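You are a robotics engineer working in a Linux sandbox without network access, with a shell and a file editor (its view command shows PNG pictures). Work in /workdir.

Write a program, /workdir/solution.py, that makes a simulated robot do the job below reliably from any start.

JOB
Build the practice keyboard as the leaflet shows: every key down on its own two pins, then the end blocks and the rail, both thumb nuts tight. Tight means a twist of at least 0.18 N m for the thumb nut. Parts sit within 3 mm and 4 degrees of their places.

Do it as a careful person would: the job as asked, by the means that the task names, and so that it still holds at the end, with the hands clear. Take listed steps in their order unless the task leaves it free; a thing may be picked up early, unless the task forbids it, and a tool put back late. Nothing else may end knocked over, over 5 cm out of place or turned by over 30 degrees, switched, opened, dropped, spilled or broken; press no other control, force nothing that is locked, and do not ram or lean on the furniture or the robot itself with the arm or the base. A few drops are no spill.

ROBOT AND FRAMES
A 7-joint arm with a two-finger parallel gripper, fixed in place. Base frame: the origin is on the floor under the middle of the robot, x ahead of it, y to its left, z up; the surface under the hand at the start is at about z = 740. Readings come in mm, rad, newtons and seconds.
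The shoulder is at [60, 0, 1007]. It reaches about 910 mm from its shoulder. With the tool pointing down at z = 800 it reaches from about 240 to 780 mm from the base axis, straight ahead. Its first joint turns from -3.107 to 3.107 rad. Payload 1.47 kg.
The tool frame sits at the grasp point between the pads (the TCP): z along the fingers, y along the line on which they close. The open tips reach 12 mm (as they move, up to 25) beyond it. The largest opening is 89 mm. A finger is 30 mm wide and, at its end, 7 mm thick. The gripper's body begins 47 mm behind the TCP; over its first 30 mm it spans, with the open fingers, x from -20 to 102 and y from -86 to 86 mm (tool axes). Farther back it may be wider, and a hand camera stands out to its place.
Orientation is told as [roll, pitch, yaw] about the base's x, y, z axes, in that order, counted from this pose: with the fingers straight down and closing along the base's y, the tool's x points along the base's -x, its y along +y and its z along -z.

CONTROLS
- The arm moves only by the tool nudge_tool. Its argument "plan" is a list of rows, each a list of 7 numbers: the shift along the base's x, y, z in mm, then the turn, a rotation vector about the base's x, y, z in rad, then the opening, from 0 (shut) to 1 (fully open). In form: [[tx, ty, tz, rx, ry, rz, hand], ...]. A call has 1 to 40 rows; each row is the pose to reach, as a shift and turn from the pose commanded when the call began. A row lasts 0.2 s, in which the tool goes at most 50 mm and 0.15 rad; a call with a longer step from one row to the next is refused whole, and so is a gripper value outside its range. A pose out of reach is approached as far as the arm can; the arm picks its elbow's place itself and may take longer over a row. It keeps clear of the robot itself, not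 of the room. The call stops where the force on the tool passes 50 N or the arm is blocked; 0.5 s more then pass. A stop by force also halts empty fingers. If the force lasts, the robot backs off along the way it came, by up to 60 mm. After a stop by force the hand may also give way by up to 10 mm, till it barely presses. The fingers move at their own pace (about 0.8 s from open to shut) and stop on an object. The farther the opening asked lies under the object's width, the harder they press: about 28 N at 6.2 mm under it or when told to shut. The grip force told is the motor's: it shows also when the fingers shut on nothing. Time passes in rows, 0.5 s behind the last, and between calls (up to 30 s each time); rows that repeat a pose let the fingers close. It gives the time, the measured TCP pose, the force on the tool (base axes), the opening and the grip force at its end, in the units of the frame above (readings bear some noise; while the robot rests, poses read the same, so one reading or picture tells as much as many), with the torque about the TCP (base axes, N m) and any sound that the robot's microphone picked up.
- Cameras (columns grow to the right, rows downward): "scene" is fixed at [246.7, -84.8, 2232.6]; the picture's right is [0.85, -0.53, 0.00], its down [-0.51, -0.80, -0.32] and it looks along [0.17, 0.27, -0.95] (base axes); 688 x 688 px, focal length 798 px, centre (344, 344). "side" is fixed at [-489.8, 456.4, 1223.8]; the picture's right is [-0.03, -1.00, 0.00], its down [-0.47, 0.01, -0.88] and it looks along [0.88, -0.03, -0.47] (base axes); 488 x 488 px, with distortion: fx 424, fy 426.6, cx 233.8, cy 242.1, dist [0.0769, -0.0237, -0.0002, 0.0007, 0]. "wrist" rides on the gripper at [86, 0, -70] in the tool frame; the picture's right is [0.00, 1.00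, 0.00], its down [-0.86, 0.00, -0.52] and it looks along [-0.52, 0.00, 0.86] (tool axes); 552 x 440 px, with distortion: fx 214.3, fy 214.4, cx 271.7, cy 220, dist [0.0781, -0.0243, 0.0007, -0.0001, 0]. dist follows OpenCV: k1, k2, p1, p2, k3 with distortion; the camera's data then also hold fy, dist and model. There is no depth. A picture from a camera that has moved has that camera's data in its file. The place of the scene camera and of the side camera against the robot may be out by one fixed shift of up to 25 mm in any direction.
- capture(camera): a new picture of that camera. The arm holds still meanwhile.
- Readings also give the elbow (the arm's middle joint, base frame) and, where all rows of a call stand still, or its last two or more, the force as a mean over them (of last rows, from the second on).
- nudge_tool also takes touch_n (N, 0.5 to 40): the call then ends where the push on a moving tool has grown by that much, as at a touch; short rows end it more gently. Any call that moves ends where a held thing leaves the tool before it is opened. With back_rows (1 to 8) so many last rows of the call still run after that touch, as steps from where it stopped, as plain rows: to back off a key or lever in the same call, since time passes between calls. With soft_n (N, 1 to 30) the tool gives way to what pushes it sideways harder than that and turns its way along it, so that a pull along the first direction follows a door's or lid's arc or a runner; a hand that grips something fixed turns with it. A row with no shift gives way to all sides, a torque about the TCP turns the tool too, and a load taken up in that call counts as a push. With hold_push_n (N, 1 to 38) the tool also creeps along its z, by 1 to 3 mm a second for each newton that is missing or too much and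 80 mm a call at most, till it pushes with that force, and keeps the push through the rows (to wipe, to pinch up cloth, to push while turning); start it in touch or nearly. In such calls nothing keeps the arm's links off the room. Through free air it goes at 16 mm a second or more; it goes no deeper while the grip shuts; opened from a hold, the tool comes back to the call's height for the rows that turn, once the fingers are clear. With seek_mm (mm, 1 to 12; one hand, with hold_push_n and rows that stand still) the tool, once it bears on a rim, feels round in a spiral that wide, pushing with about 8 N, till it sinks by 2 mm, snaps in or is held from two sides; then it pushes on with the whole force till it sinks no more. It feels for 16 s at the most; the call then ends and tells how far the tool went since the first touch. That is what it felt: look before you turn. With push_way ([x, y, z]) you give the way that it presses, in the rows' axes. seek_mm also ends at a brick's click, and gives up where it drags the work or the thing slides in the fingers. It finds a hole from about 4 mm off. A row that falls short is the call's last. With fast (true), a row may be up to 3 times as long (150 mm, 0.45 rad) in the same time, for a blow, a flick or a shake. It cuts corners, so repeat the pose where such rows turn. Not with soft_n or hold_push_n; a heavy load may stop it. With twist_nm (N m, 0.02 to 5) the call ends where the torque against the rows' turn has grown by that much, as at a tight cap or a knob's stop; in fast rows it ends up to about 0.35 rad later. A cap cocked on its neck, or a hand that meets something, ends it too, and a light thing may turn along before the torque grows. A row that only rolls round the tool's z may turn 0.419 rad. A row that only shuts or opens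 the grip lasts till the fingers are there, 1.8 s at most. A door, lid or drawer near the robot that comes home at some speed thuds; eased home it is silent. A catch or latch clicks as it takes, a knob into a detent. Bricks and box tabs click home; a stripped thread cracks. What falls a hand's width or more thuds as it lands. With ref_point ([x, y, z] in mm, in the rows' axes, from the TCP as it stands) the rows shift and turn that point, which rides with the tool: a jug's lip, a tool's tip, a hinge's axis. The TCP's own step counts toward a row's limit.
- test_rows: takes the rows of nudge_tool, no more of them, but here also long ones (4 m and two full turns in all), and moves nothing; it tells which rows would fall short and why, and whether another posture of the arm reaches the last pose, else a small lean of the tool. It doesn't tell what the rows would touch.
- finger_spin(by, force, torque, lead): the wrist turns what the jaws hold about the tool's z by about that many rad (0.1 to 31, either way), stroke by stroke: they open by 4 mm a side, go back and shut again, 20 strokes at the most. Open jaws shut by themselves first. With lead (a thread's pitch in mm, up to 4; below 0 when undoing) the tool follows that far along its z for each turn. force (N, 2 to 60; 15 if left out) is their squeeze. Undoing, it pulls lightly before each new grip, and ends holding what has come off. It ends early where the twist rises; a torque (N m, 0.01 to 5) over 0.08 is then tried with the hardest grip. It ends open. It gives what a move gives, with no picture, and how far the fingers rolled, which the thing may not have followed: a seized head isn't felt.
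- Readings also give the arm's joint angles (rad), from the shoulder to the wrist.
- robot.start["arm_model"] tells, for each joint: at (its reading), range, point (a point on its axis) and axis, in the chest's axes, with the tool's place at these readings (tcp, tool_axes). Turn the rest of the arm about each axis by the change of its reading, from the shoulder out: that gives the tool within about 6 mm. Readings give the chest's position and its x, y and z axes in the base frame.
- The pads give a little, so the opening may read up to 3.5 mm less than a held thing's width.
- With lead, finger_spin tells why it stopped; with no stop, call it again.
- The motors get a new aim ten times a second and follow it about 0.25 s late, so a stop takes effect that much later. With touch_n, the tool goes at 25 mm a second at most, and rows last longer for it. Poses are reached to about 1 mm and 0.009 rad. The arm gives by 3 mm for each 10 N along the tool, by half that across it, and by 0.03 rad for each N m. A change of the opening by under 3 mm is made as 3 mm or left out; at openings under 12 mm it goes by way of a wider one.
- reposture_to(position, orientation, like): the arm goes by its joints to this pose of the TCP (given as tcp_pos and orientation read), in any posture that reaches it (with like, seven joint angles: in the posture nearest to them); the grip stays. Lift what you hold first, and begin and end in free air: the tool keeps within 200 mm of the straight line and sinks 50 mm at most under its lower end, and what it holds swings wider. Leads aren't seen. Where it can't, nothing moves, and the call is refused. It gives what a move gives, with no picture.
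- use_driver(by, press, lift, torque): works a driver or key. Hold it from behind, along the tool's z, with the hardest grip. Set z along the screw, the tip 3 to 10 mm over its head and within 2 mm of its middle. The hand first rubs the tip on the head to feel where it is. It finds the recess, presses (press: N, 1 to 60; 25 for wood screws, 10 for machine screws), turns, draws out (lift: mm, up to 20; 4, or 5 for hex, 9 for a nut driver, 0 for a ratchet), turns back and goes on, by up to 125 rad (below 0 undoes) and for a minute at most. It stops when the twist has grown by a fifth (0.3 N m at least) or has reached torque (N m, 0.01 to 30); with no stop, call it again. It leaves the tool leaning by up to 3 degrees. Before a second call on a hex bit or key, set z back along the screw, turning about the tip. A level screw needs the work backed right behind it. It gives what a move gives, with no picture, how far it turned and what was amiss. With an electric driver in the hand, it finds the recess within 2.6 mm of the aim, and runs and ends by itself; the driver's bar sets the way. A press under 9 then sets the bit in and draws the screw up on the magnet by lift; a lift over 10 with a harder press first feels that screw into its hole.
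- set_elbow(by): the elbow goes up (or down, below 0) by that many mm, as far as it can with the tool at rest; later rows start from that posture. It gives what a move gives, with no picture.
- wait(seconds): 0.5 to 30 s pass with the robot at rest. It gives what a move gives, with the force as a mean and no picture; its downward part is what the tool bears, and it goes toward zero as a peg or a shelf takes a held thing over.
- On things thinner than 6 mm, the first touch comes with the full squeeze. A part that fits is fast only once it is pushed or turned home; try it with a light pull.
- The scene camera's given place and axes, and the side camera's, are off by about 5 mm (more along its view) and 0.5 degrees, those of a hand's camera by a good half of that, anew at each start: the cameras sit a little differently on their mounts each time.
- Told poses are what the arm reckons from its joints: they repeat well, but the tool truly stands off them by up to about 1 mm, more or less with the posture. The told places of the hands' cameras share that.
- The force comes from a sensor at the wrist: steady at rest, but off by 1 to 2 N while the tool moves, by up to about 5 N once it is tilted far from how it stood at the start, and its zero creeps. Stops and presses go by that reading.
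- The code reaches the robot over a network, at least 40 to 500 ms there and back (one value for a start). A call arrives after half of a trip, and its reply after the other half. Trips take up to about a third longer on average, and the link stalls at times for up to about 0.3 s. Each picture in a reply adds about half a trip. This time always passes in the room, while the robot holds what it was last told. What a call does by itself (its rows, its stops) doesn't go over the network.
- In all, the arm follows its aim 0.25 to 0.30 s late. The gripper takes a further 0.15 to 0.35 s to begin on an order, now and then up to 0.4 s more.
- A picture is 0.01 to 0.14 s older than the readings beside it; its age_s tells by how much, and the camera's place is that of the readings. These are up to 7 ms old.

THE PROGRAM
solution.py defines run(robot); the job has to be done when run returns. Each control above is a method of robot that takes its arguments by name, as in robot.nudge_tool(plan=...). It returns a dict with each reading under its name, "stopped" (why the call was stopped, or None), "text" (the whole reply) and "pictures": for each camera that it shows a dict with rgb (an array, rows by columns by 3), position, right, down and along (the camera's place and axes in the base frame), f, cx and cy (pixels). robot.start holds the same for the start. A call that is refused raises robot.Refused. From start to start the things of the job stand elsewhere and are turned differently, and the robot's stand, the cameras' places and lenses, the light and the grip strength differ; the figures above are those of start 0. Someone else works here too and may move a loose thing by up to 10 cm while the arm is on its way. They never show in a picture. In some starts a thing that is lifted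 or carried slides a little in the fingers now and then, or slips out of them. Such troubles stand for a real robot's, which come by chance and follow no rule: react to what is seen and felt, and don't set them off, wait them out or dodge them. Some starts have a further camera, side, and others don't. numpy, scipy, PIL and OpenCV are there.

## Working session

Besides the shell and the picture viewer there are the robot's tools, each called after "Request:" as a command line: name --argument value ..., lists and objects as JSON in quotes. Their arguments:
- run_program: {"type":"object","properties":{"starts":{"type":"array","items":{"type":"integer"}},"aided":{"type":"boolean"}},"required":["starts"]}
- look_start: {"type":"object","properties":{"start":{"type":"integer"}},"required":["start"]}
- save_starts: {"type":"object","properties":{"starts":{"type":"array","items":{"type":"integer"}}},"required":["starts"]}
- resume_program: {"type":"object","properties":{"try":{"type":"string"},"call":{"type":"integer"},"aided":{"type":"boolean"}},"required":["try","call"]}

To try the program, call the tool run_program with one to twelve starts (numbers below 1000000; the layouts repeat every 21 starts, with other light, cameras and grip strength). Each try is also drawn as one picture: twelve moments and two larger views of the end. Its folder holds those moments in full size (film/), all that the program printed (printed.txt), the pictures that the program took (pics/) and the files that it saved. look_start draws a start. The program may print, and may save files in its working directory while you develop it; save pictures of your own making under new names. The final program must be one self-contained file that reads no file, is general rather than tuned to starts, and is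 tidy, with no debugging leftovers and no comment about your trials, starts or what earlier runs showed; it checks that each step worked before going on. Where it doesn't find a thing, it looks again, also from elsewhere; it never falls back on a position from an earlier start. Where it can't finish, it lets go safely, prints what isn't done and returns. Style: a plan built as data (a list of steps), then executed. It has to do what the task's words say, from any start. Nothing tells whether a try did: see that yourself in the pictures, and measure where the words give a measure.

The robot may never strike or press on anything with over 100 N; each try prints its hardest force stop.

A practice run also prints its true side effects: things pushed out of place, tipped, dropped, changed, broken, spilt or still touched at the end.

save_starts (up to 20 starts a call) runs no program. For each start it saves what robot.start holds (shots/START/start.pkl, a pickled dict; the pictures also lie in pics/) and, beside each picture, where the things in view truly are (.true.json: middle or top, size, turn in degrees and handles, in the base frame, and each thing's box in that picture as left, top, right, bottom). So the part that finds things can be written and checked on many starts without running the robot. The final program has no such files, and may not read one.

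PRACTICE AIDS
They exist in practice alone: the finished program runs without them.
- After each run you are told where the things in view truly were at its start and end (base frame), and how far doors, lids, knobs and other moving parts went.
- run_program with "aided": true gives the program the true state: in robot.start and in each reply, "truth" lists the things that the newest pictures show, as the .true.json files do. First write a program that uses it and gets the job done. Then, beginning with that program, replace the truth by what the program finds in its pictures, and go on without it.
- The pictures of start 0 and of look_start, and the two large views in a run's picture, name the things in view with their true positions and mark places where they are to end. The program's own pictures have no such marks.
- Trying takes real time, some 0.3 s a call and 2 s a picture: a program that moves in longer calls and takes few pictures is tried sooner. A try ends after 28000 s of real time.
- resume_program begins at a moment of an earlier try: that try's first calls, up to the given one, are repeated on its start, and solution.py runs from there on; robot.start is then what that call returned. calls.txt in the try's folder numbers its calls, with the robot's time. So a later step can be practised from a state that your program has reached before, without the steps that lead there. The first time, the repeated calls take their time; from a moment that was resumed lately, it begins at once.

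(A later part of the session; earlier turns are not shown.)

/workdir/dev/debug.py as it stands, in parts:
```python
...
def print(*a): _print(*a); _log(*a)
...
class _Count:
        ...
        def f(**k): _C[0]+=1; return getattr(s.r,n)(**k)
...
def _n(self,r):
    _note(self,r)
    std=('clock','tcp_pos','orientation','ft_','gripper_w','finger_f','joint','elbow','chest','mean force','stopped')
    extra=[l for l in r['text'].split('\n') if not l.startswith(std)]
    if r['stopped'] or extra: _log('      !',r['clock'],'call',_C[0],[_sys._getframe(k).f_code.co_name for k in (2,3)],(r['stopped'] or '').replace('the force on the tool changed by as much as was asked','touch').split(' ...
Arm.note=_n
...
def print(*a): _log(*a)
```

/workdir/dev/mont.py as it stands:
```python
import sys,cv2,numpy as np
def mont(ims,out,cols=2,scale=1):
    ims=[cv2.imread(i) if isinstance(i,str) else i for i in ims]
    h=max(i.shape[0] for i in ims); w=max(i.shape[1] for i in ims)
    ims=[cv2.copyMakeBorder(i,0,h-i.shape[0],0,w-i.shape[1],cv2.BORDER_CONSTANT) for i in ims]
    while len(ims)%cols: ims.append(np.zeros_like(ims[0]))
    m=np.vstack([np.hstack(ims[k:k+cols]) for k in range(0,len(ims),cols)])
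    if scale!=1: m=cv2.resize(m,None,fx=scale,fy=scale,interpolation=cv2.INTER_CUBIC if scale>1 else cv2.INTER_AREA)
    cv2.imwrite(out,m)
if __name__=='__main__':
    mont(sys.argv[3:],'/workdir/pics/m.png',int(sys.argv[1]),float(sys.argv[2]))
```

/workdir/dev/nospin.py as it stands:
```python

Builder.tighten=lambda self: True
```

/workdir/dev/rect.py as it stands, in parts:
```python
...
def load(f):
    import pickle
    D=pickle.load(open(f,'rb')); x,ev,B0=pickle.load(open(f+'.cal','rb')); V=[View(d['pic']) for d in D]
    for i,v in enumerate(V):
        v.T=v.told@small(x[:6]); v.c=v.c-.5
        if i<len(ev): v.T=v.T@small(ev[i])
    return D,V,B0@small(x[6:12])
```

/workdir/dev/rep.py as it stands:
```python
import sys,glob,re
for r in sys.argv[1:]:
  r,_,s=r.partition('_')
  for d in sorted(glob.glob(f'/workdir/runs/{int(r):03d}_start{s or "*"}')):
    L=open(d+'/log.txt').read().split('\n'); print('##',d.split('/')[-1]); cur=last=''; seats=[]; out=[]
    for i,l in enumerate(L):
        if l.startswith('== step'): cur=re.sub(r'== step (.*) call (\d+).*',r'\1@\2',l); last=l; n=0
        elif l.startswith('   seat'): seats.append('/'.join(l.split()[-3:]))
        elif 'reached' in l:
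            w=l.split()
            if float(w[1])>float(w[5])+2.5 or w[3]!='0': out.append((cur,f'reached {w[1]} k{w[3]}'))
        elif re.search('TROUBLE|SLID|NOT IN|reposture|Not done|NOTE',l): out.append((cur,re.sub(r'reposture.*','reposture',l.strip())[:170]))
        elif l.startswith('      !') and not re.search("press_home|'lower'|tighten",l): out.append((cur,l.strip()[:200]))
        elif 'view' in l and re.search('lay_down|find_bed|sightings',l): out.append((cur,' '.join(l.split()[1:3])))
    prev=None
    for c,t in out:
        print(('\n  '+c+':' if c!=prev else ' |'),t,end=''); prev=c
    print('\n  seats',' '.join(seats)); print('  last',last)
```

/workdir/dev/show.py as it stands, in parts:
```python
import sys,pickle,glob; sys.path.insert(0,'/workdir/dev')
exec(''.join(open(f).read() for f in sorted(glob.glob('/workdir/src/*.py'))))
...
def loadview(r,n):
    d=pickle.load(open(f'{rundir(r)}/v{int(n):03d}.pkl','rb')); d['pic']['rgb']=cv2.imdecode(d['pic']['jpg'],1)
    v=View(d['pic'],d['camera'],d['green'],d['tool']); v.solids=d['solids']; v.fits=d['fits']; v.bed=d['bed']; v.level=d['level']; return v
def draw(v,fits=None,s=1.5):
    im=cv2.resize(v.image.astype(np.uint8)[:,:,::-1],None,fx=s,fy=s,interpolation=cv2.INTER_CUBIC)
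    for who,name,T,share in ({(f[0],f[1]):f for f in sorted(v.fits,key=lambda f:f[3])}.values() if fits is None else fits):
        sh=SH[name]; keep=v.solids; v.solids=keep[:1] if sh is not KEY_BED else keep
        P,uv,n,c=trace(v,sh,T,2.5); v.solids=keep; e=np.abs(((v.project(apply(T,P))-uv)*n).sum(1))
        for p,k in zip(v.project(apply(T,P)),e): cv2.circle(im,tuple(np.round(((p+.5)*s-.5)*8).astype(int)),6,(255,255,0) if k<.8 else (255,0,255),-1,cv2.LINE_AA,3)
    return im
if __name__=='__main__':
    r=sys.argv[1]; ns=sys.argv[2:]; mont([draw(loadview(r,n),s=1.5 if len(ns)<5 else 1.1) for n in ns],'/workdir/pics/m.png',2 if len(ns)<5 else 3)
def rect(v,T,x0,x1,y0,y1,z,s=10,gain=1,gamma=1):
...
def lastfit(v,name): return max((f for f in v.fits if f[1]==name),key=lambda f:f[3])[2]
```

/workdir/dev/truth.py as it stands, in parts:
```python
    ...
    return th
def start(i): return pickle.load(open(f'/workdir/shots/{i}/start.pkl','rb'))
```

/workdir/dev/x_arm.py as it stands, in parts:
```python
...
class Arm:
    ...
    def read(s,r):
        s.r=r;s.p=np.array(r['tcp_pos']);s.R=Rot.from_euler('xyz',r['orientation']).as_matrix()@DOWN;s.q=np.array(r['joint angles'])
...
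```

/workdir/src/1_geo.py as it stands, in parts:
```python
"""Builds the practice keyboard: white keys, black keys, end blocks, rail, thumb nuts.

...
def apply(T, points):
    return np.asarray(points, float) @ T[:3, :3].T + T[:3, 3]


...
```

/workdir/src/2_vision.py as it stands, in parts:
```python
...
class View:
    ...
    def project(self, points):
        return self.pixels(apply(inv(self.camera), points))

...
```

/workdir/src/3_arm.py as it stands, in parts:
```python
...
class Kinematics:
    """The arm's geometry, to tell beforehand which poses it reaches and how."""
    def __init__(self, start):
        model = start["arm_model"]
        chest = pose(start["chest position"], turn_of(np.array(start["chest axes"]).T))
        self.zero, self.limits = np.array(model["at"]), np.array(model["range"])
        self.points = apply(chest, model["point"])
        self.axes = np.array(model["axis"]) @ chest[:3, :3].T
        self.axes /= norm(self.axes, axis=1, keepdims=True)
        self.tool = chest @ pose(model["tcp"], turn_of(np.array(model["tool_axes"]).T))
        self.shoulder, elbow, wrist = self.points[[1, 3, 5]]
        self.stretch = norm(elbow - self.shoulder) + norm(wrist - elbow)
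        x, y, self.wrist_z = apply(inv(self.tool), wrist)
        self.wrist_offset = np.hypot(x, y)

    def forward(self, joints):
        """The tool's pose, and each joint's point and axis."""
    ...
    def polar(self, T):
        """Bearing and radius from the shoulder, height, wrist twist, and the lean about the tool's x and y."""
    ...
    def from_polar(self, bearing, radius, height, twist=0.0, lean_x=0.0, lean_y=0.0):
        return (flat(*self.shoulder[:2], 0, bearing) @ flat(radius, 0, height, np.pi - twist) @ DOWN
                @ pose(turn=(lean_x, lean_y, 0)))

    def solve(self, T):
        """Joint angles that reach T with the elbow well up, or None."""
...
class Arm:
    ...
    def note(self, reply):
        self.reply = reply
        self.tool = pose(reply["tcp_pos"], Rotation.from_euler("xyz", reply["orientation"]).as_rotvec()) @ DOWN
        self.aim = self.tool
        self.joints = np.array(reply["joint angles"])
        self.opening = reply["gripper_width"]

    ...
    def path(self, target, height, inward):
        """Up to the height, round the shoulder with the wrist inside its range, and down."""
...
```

```bash
cd /workdir
python3 - <<'E'
s=open('dev/debug.py').read()
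s=s.replace("'mean force','stopped')","'mean force','stopped','stops so far')").replace("[_sys._getframe(k).f_code.co_name for k in (2,3)]","[n for n in [_sys._getframe(k).f_code.co_name for k in (2,3,4)] if n[0]!='_'][:2]")
open('dev/debug.py','w').write(s)
s=open('dev/rep.py').read()
s=s.replace("""out.append((cur,l.strip()[:200]))""","""out.append((cur,re.sub(r"\\[\\] |stopped in |\\[[-\\d., ]*\\] [\\d.]*$|'","",l.strip())[:130]))""").replace('''"press_home|'lower'|tighten"''','''"press_home|'lower'|tighten|_f2|stops so far"''').replace("[:170]","[:110]")
s=s.replace("print('\\n  seats',' '.join(seats));","a=[[float(x) for x in t.split('/')] for t in seats] or [[0,0,0]]; print('\\n  seats',len(seats),'max miss',max(x[0] for x in a),'min share',min(x[1] for x in a),'proud',min(x[2] for x in a),max(x[2] for x in a),end='');")
open('dev/rep.py','w').write(s)
E
cat > /tmp/a.py <<'E'
import sys; sys.path.insert(0,'/workdir/dev')
from show import *
ims=[]
def crop(r,n,c,h,s):
    v=loadview(r,n); im=np.clip(255*(v.image/255)**0.7,0,255).astype(np.uint8)[:,:,::-1]
    if c is None: c=v.project(apply(lastfit(v,'thumb nut'),[(0,0,7)]))[0]
    return cv2.resize(cv2.getRectSubPix(np.ascontiguousarray(im),(2*h,2*h),tuple(map(float,c))),None,fx=s,fy=s,interpolation=cv2.INTER_CUBIC)
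for n in (115,116,117,119,121,122,123,125,126,127,129,130):
    try: ims.append(crop('14_7',n,None,40,4)); cv2.putText(ims[-1],str(n),(3,15),0,.5,(0,255,255),1)
    except Exception as e: print(n,e)
mont(ims,'pics/m.png',4)
for i in range(21):
    st=pickle.load(open(f'shots/{i}/start.pkl','rb')); print(i,np.round(st['joint angles'],1).tolist(),np.round(st['tcp_pos']).tolist(),np.round(st['chest position']).tolist())
print(np.round(st['arm_model']['range'],2).tolist())
E
python3 /tmp/a.py; grep -A40 "== step right thumb" runs/014_start7/log.txt | grep -E "view|reached|fit 12[6-9] measure_held" | cut -c1-110
```

```text
0 [1.1, -0.3, -0.0, 2.2, -0.0, 1.3, -2.0] [235.0, 333.0, 1049.0] [0.0, 0.0, 1007.0]
1 [-0.7, -0.2, 0.1, 2.0, 0.0, 1.4, 2.5] [395.0, -241.0, 1066.0] [0.0, 0.0, 1007.0]
2 [-0.5, -0.5, 0.1, 2.2, 0.1, 1.4, 2.7] [370.0, -119.0, 1073.0] [-0.0, -0.0, 1007.0]
3 [0.8, 0.0, 0.0, 1.8, 0.0, 1.3, -2.3] [401.0, 352.0, 1037.0] [-0.0, 0.0, 1007.0]
4 [1.0, -0.1, 0.0, 1.9, 0.0, 1.3, -2.2] [315.0, 381.0, 1050.0] [-0.0, 0.0, 1007.0]
5 [-1.7, -0.9, 1.1, 2.1, 0.8, 1.5, 2.4] [460.0, -52.0, 1008.0] [0.0, -0.0, 1007.0]
6 [0.6, 0.0, 0.0, 2.0, 0.0, 1.2, -2.5] [446.0, 280.0, 988.0] [-0.0, 0.0, 1007.0]
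7 [-0.7, -0.1, 0.2, 2.0, 0.0, 1.2, 2.6] [442.0, -216.0, 1019.0] [0.0, 0.0, 1007.0]
8 [1.6, -0.8, -1.1, 2.1, -0.7, 1.5, -2.5] [461.0, 42.0, 1029.0] [0.0, 0.0, 1007.0]
9 [0.7, -0.0, 0.0, 1.9, 0.0, 1.3, -2.4] [411.0, 325.0, 1031.0] [-0.0, 0.0, 1007.0]
10 [1.3, -0.2, -0.0, 2.2, -0.0, 1.2, -1.9] [192.0, 382.0, 1018.0] [-0.0, -0.0, 1007.0]
11 [0.6, 0.0, 0.0, 1.8, 0.0, 1.3, -2.5] [443.0, 298.0, 1038.0] [-0.0, -0.0, 1007.0]
12 [0.8, 0.0, 0.0, 1.8, -0.0, 1.4, -2.3] [404.0, 350.0, 1053.0] [-0.0, 0.0, 1007.0]
13 [-1.8, -0.7, 1.1, 2.0, 0.6, 1.5, 2.2] [444.0, -133.0, 1046.0] [0.0, 0.0, 1007.0]
14 [-0.8, -0.2, 0.3, 2.2, 0.1, 1.2, 2.6] [429.0, -174.0, 1013.0] [0.0, 0.0, 1007.0]
15 [0.8, -0.1, 0.0, 2.1, 0.0, 1.2, -2.3] [360.0, 312.0, 995.0] [0.0, -0.0, 1007.0]
16 [1.6, -0.6, -1.0, 1.9, -0.5, 1.6, -2.4] [454.0, 91.0, 1092.0] [-0.0, 0.0, 1007.0]
17 [-1.0, -0.1, 0.0, 2.0, 0.0, 1.2, 2.1] [307.0, -386.0, 1000.0] [-0.0, -0.0, 1007.0]
18 [1.5, 1.1, -2.1, 2.1, 0.9, 1.7, 2.4] [463.0, 1.0, 1012.0] [0.0, 0.0, 1007.0]
19 [1.1, -0.6, -0.5, 2.2, -0.3, 1.5, -2.4] [361.0, 116.0, 1066.0] [0.0, -0.0, 1007.0]
20 [-0.8, -0.0, -0.0, 1.7, 0.0, 1.4, 2.4] [397.0, -332.0, 1082.0] [-0.0, 0.0, 1007.0]
[[-3.05, 3.05], [-2.02, 2.06], [-3.05, 3.05], [-0.05, 3.16], [-3.05, 3.05], [-1.66, 3.11], [-3.05, 3.05]]
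    view 122 examine t 865.4 call 493
    view 123 take t 869.4 call 496
    view 124 sightings t 880.4 call 504
    view 125 examine t 883.9 call 506
    view 126 take t 888.0 call 509
    view 127 take t 896.0 call 515
      fit 127 measure_held thumb nut [-0.49, 1.73, -0.14, 0.01, 0.03, 0.0] 0.43
      fit 127 measure_held thumb nut [-0.03, 0.08, -2.89, 3.4, -0.07, -0.0] 0.73
      fit 127 measure_held thumb nut [-0.17, 0.62, -4.83, 8.64, -0.09, -0.01] 0.82
      fit 127 measure_held thumb nut [-0.04, -1.55, -2.05, -3.6, -0.1, 0.0] 0.73
      fit 127 measure_held thumb nut [0.04, 0.92, -0.63, 1.65, 0.0, 0.0] 0.52
      fit 127 measure_held thumb nut [0.24, -1.69, 1.88, -5.04, 0.14, -0.01] 0.57
      fit 127 measure_held thumb nut [-0.19, -2.41, 0.07, 0.98, -0.14, -0.0] 0.8
      fit 127 measure_held thumb nut [0.76, 1.26, 0.19, -1.08, 0.09, -0.0] 0.41
      fit 127 measure_held thumb nut [-0.74, 0.49, 0.27, -2.49, -0.09, 0.0] 0.43
      fit 127 measure_held thumb nut [-0.31, -2.16, -0.6, -2.55, 0.04, -0.0] 0.57
      fit 127 measure_held thumb nut [0.39, -2.62, 0.91, -3.75, 0.06, -0.0] 0.59
      fit 127 measure_held thumb nut [-0.14, -1.16, -1.12, 6.73, -0.11, -0.01] 0.82
      fit 127 measure_held thumb nut [-0.19, -3.68, 1.14, -5.82, -0.06, 0.0] 0.78
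      fit 127 measure_held thumb nut [-0.18, 4.86, -0.49, -0.06, -0.14, 0.0] 0.76
      fit 127 measure_held thumb nut [-0.27, -2.78, -0.46, 0.11, -0.0, 0.0] 0.48
      fit 127 measure_held thumb nut [-0.13, 2.21, -0.38, -0.68, -0.05, 0.0] 0.57
      fit 127 measure_held thumb nut [0.57, -2.4, 0.0, -0.69, 0.0, 0.0] 0.59
      fit 127 measure_held thumb nut [-0.52, 2.84, -0.13, 0.14, -0.06, -0.0] 0.43
      fit 127 measure_held thumb nut [-0.17, 3.92, 0.21, -6.33, -0.09, 0.01] 0.76
      fit 127 measure_held thumb nut [0.08, -1.66, 2.08, -5.49, -0.06, 0.0] 0.64
      fit 127 measure_held thumb nut [-0.48, -3.84, -2.07, 4.42, 0.05, 0.0] 0.66
      fit 127 measure_held thumb nut [-0.45, 2.79, 0.75, -0.44, -0.15, 0.0] 0.32
      fit 127 measure_held thumb nut [0.36, -2.75, -1.26, 0.41, -0.06, -0.0] 0.38
```

View /workdir/pics/m.png

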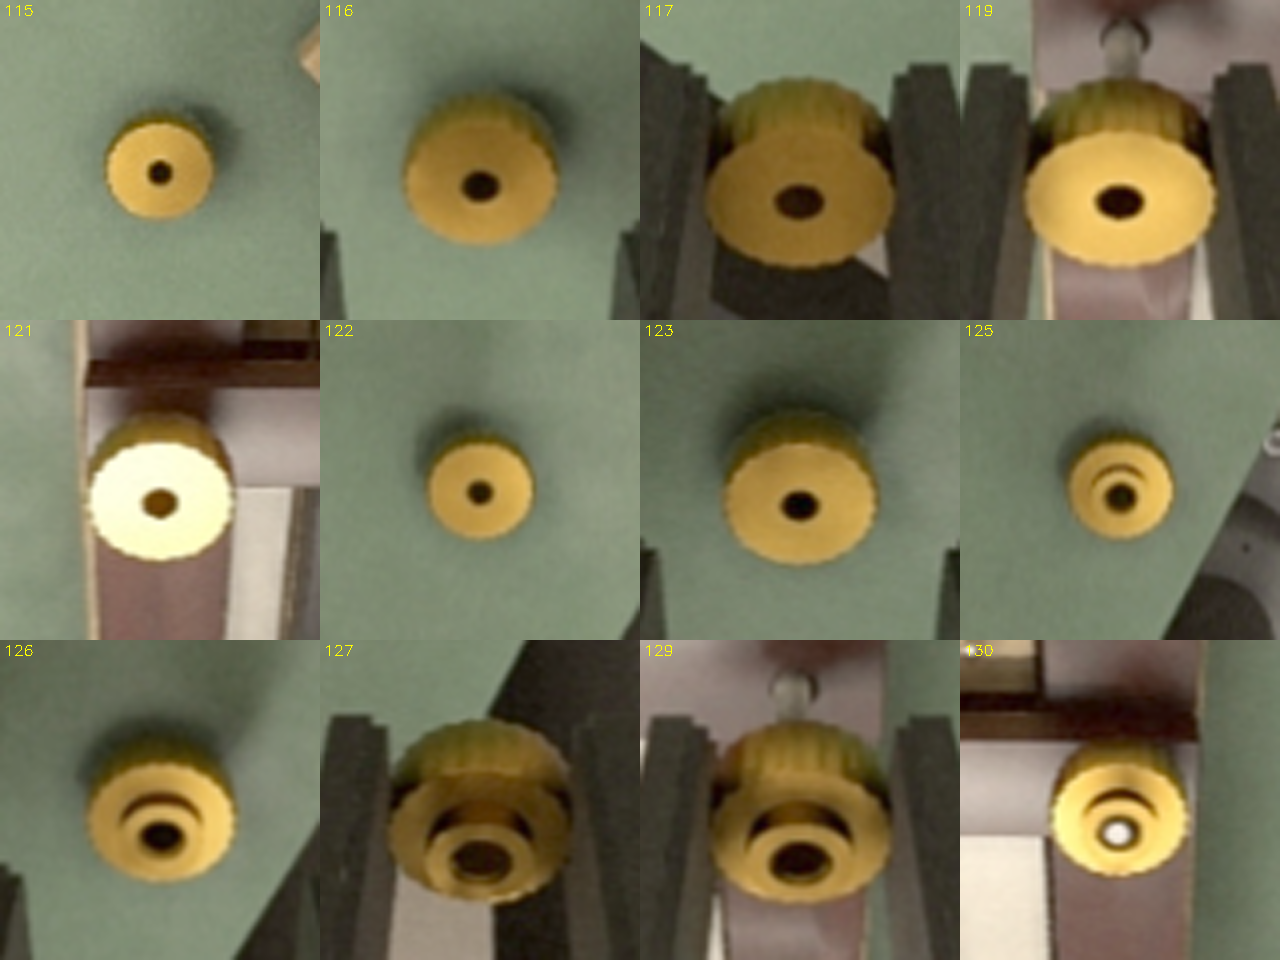

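```bash
cd /workdir
cat > /tmp/a.py <<'E'
import sys; sys.path.insert(0,'/workdir/dev')
from show import *
for i in (18,5,13,8):
    st=pickle.load(open(f'shots/{i}/start.pkl','rb')); K=Kinematics(st); q0=np.array(st['joint angles']); T0=K.forward(q0)[0]; s=K.polar(T0)
    for r,z in ((460,1010),(460,1100),(400,1150),(520,1100),(350,1100)):
        T=K.from_polar(s[0],r,z,s[3]); q=K.solve(T)
        P=np.array([K.forward(j)[0][:3,3] for j in np.linspace(q0,q,15)]); print(i,r,z,np.round(q,1),P.min(0).round(),P.max(0).round())
E
python3 /tmp/a.py | head -9; grep -A150 "== step rail" runs/014_start3/log.txt | grep -E "fit (12[5-9]|13[0-1]) |settle|reached" | awk '{k=$2 $3 $1; if(c[k]++<2||$1!="fit") print}' | cut -c1-110 | head -36; grep -c "fit 126 " runs/014_start3/log.txt
```

```text
      fit 125 measure_held rail [0.05, 0.21, -0.07, -0.0, 0.01, 0.18] 0.76
      fit 125 measure_bed keyboard [-0.41, 0.02, 0.16, -0.0, -0.05, 0.13] 0.87
      fit 126 measure_held rail [0.16, -0.09, -0.01, -0.01, 0.01, 0.24] 0.68
      fit 126 measure_held rail [0.17, -0.05, -0.03, -0.76, 0.01, 0.15] 0.66
      fit 126 measure_bed keyboard [-0.09, -0.24, 0.31, -0.0, -0.06, -0.03] 0.87
      fit 127 measure_held rail [-0.1, 0.0, -0.07, -0.03, 0.0, -0.08] 0.82
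      fit 127 measure_bed keyboard [0.21, 0.31, 0.4, -0.02, -0.03, -0.05] 0.89
      fit 128 measure_held rail [0.15, 0.0, -0.03, -0.02, 0.01, 0.29] 0.82
      fit 128 measure_bed keyboard [-0.02, -0.17, -0.29, -0.02, -0.03, -0.06] 0.89
      settle 2 [[-0.14, -0.09], [0.37, 0.3]]
      reached 71.2 k 0 of 49.9
      fit 129 measure_held rail [-0.08, 0.0, 0.04, 0.01, -0.01, -0.2] 0.8
      fit 129 measure_bed keyboard [0.12, -0.13, 0.26, -0.02, -0.04, 0.07] 0.89
      settle 5 [[-0.18, 0.0], [-0.31, -0.09]]
      reached 56.4 k 1 of 49.9
      fit 130 measure_held rail [0.09, 0.01, -0.03, -0.04, 0.0, 0.87] 0.41
      fit 130 measure_held rail [0.0, -0.01, -0.03, -8.71, 0.0, 0.13] 0.87
      fit 130 measure_bed keyboard [-0.37, -0.02, 0.14, -0.01, 0.05, 0.59] 0.89
      settle 3 [[-0.4, 0.06], [0.14, 0.49]]
      reached 69.8 k 2 of 50.6
      fit 131 measure_held rail [0.04, -0.0, 0.1, 0.02, -0.01, 0.04] 0.76
      fit 131 measure_bed keyboard [-0.18, 0.11, -0.06, 0.0, -0.02, -0.58] 0.92
      settle 2 [[-0.32, 0.13], [-0.49, -0.01]]
      reached 70.0 k 3 of 50.6
      settle 3 [[0.39, -0.1], [-0.15, -0.51]]
      reached 55.2 k 4 of 50.6
      settle 1 [[0.03, -0.34], [-0.03, -0.38]]
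      reached 63.0 k 5 of 51.7
      settle 6 [[0.3, 0.13], [0.12, -0.01]]
      reached 57.4 k 6 of 54.3
72Traceback (most recent call last):
  File "/tmp/a.py", line 7, in <module>
    P=np.array([K.forward(j)[0][:3,3] for j in np.linspace(q0,q,15)]); print(i,r,z,np.round(q,1),P.min(0).round(),P.max(0).round())
                                               ~~~~~~~~~~~^^^^^^^^^
    delta = np.subtract(stop, start, dtype=type(dt))
TypeError: unsupported operand type(s) for -: 'NoneType' and 'float'
```

```bash
cd /workdir && cat > /tmp/b.py <<'E'
import sys; sys.path.insert(0,'/workdir/dev')
from show import *
mont([draw(loadview('14_3',n),fits=[f for f in {(f[0],f[1]):f for f in sorted(loadview('14_3',n).fits,key=lambda f:f[3])}.values() if f[1]=='rail'],s=1.4) for n in (126,128,131,136)],'/workdir/pics/m.png',2)
E
python3 /tmp/b.py
```

```text
(no output)
```

View /workdir/pics/m.png

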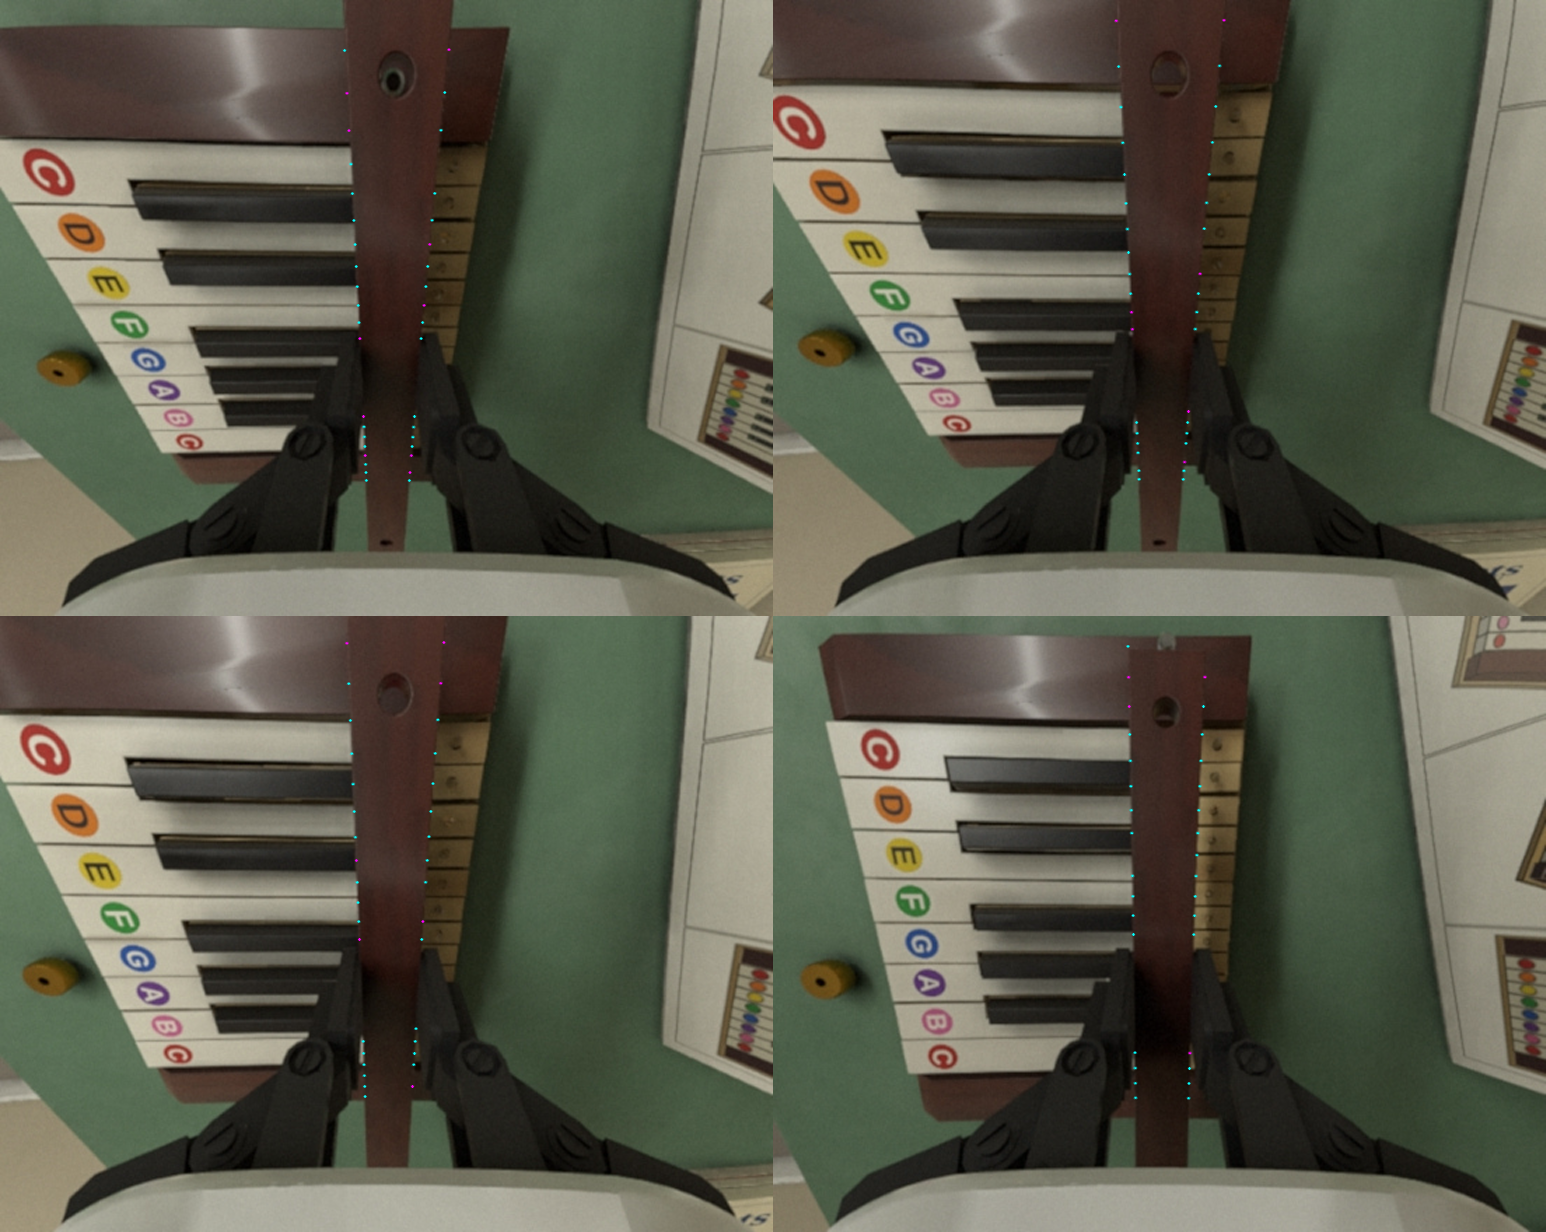

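```bash
cd /workdir && wc -l src/*.py dev/*.py && cat src/1_geo.py
```

```text
   229 src/1_geo.py
   312 src/2_vision.py
   208 src/3_arm.py
   695 src/4_build.py
     9 dev/build.py
    39 dev/colors.py
    80 dev/debug.py
     6 dev/ed.py
    46 dev/fit_bed.py
    46 dev/fit_parts.py
    21 dev/fit_pins.py
    11 dev/mont.py
     2 dev/nospin.py
    15 dev/rect.py
    18 dev/rep.py
    12 dev/resume.py
    22 dev/show.py
    33 dev/t_detect.py
    36 dev/t_far.py
     9 dev/truth.py
     8 dev/x_an.py
    60 dev/x_arm.py
    24 dev/x_probe.py
     7 dev/x_rep.py
    16 dev/x_servo.py
    41 dev/x_vis.py
  2005 total
"""Builds the practice keyboard: white keys, black keys, end blocks, rail, thumb nuts.

The scene camera tells roughly where the parts lie. The wrist camera, calibrated on the
key bed, measures each part before the grip, in the grip, over its pins and in its seat.
Lengths are in mm, angles in rad, poses are 4 x 4 matrices.
"""
from dataclasses import dataclass, field
from itertools import product

import cv2
import numpy as np
from numpy.linalg import inv, norm
from scipy.optimize import least_squares
from scipy.spatial import Delaunay
from scipy.spatial.transform import Rotation


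class Trouble(Exception):
    """A step did not work out."""


# ---------------------------------------------------------------------------- poses

def pose(shift=(0, 0, 0), turn=(0, 0, 0)):
    """The pose with this place and this rotation vector."""
    T = np.eye(4)
    T[:3, :3] = cv2.Rodrigues(np.array(turn, float))[0]
    T[:3, 3] = shift
    return T


def flat(x, y, z, yaw=0.0):
    return pose((x, y, z), (0, 0, yaw))


def nudged(v):
    """A small pose from three shifts in mm and three turns in hundredths of a rad."""
    return pose(v[:3], np.asarray(v[3:6]) / 100)


def raised(T, dz):
    return pose((0, 0, dz)) @ T


def apply(T, points):
    return np.asarray(points, float) @ T[:3, :3].T + T[:3, 3]


def turn_of(R):
    return Rotation.from_matrix(R[:3, :3]).as_rotvec()


def yaw_of(T):
    return np.arctan2(T[1, 0] - T[0, 1], T[0, 0] + T[1, 1])


def wrap(angle):
    return (angle + np.pi) % (2 * np.pi) - np.pi


def apart(A, B):
    return norm(A[:2, 3] - B[:2, 3])


def between(A, B, share):
    T = pose(turn=share * turn_of(B @ inv(A))) @ A
    T[:3, 3] = A[:3, 3] + share * (B[:3, 3] - A[:3, 3])
    return T


def lattice(*axes):
    return np.array(list(product(*axes)), float)


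def grown(boxes, margin):
    return [np.add(box, (-margin, margin) * 3) for box in boxes]


def box_points(box, step):
    """Points throughout a box (x0, x1, y0, y1, z0, z1), its corners included."""
    return lattice(*(np.linspace(a, b, int((b - a) / step) + 2) for a, b in np.reshape(box, (3, 2))))


# ---------------------------------------------------------------------------- the kit
# A part's frame lies on its underside, with y along it towards the keyboard's rear.

@dataclass(eq=False)
class Shape:
    name: str
    boxes: list                 # its solid, as boxes (x0, x1, y0, y1, z0, z1)
    faces: list                 # (colour, corners counter-clockwise from above, sides that show poorly...)
    probes: list = None         # (colour, points): what tells it from other things
    anchor: tuple = None        # (colour, y): a spot on its axis that a search starts from
    least_match: float = 0.0    # below this match of its probes it is something else
    height: float = 0.0         # of its main top face
    width: float = 0.0          # between the jaws
    grip_y: float = 0.0         # where along it the jaws take it
    grip_z: float = 0.0         # how high over its underside the finger tips end
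    holes: tuple = ()           # where along it the pins go in; the first goes in first
    dot: tuple = None           # (x, hue in degrees) of a white key's dot
    rim: np.ndarray = field(init=False)
    rim_along: np.ndarray = field(init=False)
    rim_colour: np.ndarray = field(init=False)

    def __post_init__(self):
        rim, along, colours = [], [], []
        for colour, corners, *faint in self.faces:
            corners = np.array(corners, float)
            for side, (a, b) in enumerate(zip(corners, np.roll(corners, -1, 0))):
                length = norm(b - a)
                count = 0 if side in faint else int(np.clip(length / 3, 10, 36)) if length > 5 else 1
                margin = min(1.5 / length, 0.5)
                for share in np.linspace(margin, 1 - margin, count):
                    rim.append(a + share * (b - a))
                    along.append((b - a) / length)
                    colours.append(colour)
        self.rim, self.rim_along, self.rim_colour = np.array(rim), np.array(along), np.array(colours)

    @property
    def half_length(self):
        return max(box[3] for box in self.boxes)

    def body(self, step=20):
        return np.vstack([box_points(box, step) for box in self.boxes])


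def oblong(x0, x1, y0, y1, z):
    return [(x0, y0, z), (x1, y0, z), (x1, y1, z), (x0, y1, z)]


def disc(x, y, z, radius, count=12):
    angles = np.arange(count) * 2 * np.pi / count
    radius = radius / np.cos(np.pi / count)
    return [(x + radius * np.cos(a), y + radius * np.sin(a), z) for a in angles]


def key_probes(half, beside, rear, front, colour, top):
    """Probes for a key's red felt, bare end and playing face; beside is sure to be off the key."""
    across = (3.2 - half, half - 3.2)
    return [("red", lattice(across, (rear - 45, rear - 36, rear - 28), [20])),
            ("wood", lattice(across, (rear - 19, rear - 5), [20])),
            (colour, lattice((-2.5, 2.5), np.linspace(front, rear - 56, 8), [top])),
            ("not red", lattice((-beside, beside), (rear - 42, rear - 30), [20]))]


def white_key(name, half, head, hue, grip_z):
    """half: half the tail's width; head: the middle of the head, from the tail's axis."""
    left, right, top = head - 11.25, head + 11.25, 20.0
    outline = [(left, -95), (right, -95), (right, -44.7), (half, -44.7), (half, 46.3),
               (-half, 46.3), (-half, -44.7), (left, -44.7)]
    outline = [(x, y, top) for i, (x, y) in enumerate(outline)
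               if norm(np.subtract((x, y), outline[i - 1])) > 0.1]
    return Shape(
        name, [(-half, half, -44.7, 95, 0, top), (left, right, -95, -44.7, 0, top)],
        [("ivory", outline), ("red", oblong(-half, half, 46.3, 71.4, top)),
         ("wood", oblong(-half, half, 71.4, 95, top)), ("hole", disc(0, 83.1, top, 2.05)),
         ("dot", disc(head, -73.3, top, 8.5, 20))],
        key_probes(half, half + 4, 95, -58, "ivory", top)
        + [("ivory", lattice((left + 3, right - 3), (-91, -58, -49), [top]))],
        ("red", 59), 0.75, top, 2 * half, 0.0, grip_z, (83.1, -70), (head, hue))


def bar_probes(half, length, top):
    along = np.linspace(8 - length, length - 8, 12)
    return [("mahogany", lattice((4 - half, 0, half - 4), along, [top])),
            ("mahogany", lattice((4 - half, half - 4), (6 - length, length - 5), [top])),
            ("not mahogany", lattice((-half - 5, half + 5), along, [top])),
            ("green", lattice((-half - 14, half + 14), along, [top])),
            ("green", lattice((-6, 6), (-length - 14, length + 14), [top]))]


WHITE_KEYS = {key.name: key for key in (
    white_key("C", 6.4, 4.85, 0, 9), white_key("D", 6.3, 0.0, -47, 9), white_key("E", 6.4, -4.85, -83, 9),
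    white_key("F", 6.05, 5.2, -135, 13), white_key("G", 6.05, 1.7, 106, 9), white_key("A", 6.05, -1.7, 62, 9),
    white_key("B", 6.05, -5.2, 30, 9), white_key("high C", 11.25, 0.0, 0, 13))}
WHITE_KEY = Shape("white key", WHITE_KEYS["D"].boxes, [], key_probes(6.3, 16, 95, -58, "ivory", 20),
                  ("red", 59), 0.75, 20)
BLACK_KEY = Shape(
    "black key", [(-6.05, 6.05, -68.5, 68.5, 0, 20), (-5, 5, -64, 18.4, 20, 31.2)],
    [("red", oblong(-6.05, 6.05, 20, 44.8, 20), 0), ("wood", oblong(-6.05, 6.05, 44.8, 68.5, 20)),
     ("hole", disc(0, 56.4, 20, 2.05)), ("black", oblong(-5, 5, -64, 19, 20), 0, 1, 3),
     ("black", oblong(-4.65, 4.65, -64, 18.4, 31.2), 1, 3)],
    key_probes(6.05, 10, 68.5, -58, "black", 28), ("red", 32), 0.75, 20, 12.1, -10.0, 16, (56.4, -50))
END_BLOCK = Shape(
    "end block", [(-14.8, 14.8, -80, 95, 0, 31), (-14.8, 14.8, -95, -80, 0, 22.5)],
    [("mahogany", [(-14.8, -95, 22.5), (14.8, -95, 22.5), (14.8, -80, 31), (14.8, 95, 31),
                   (-14.8, 95, 31), (-14.8, -80, 31)]), ("hole", disc(0, 58.1, 31, 3.6))],
    bar_probes(14.8, 95, 28), ("mahogany", 0), 0.86, 31, 29.6, -10.0, 22, (58.1, -55))
RAIL = Shape(
    "rail", [(-11, 11, -125, 125, 0, 12)],
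    [("mahogany", oblong(-11, 11, -125, 125, 12)),
     ("hole", disc(0, 110.3, 12, 3.6)), ("hole", disc(0, -110.3, 12, 3.6))],
    bar_probes(11, 125, 12), ("mahogany", 0), 0.86, 12, 22, 20.0, 4, (110.3, -110.3))
THUMB_NUT = Shape(
    "thumb nut", [(-8.5, 8.5, -8.5, 8.5, 0, 14.4)],
    [("brass", disc(0, 0, 14.4, 12.2, 36)), ("hole", disc(0, 0, 14.4, 3.1))],
    [("brass", np.array(disc(0, 0, 14.4, 8))), ("not brass", np.array(disc(0, 0, 14.4, 16))),
     ("green", np.array(disc(0, 0, 14.4, 22)))], ("brass", 0), 0.86, 14.4, 24.4, 0.0, 4, (0,))

BOARD_TOP, FELT_TOP, STUD_TOP = 14.6, 22.0, 72.0
REAR_PIN_Y, REAR_PIN_TOP = 83.2, 48.0
STUD_X, STUD_Y = 110.3, 57.9
KEY_BED = Shape(
    "key bed", [(-129.8, 129.8, -102.75, 102.75, 0, BOARD_TOP),
                (-93.9, 93.9, -82.7, -10.3, BOARD_TOP, FELT_TOP), (-93.9, 93.9, 70.6, 94.9, BOARD_TOP, FELT_TOP)],
    [("wood", oblong(-129.8, 129.8, -102.75, 102.75, BOARD_TOP)),
     ("green", oblong(-93.9, 93.9, -82.7, -10.3, FELT_TOP)), ("green", oblong(-93.9, 93.9, 70.6, 94.9, FELT_TOP))],
    [("wood", lattice(np.linspace(-120, 120, 7), (2, 30, 58), [18])),
     ("wood", lattice((-122, -102, 102, 122), np.linspace(-94, 94, 5), [18])),
     ("green", lattice(np.linspace(-85, 85, 5), (-76, -46, -17, 82), [18])),
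     ("green", np.vstack([lattice((-140, 140), np.linspace(-90, 90, 5), [18]),
                          lattice(np.linspace(-110, 110, 5), (-113, 113), [18])]))],
    ("wood", 30), 0.82, 18)


def assembled(parts):
    """The shape of the key bed with these parts, as (shape, seat), on it."""
    boxes, faces = list(KEY_BED.boxes), list(KEY_BED.faces)
    for shape, seat in parts:
        for box in shape.boxes:
            corners = apply(seat, box_points(box, np.inf))
            boxes.append(np.c_[corners.min(0), corners.max(0)].ravel())
        faces += [(colour, apply(seat, corners), *faint) for colour, corners, *faint in shape.faces if colour != "hole"]
    return Shape("keyboard", boxes, faces)


# The leaflet stands on the table and leans back; its frame lies in the middle of its lower edge.
LEAFLET_HALF, LEAFLET_RUN, LEAFLET_RISE = 212.0, 152.0, 260.0
```

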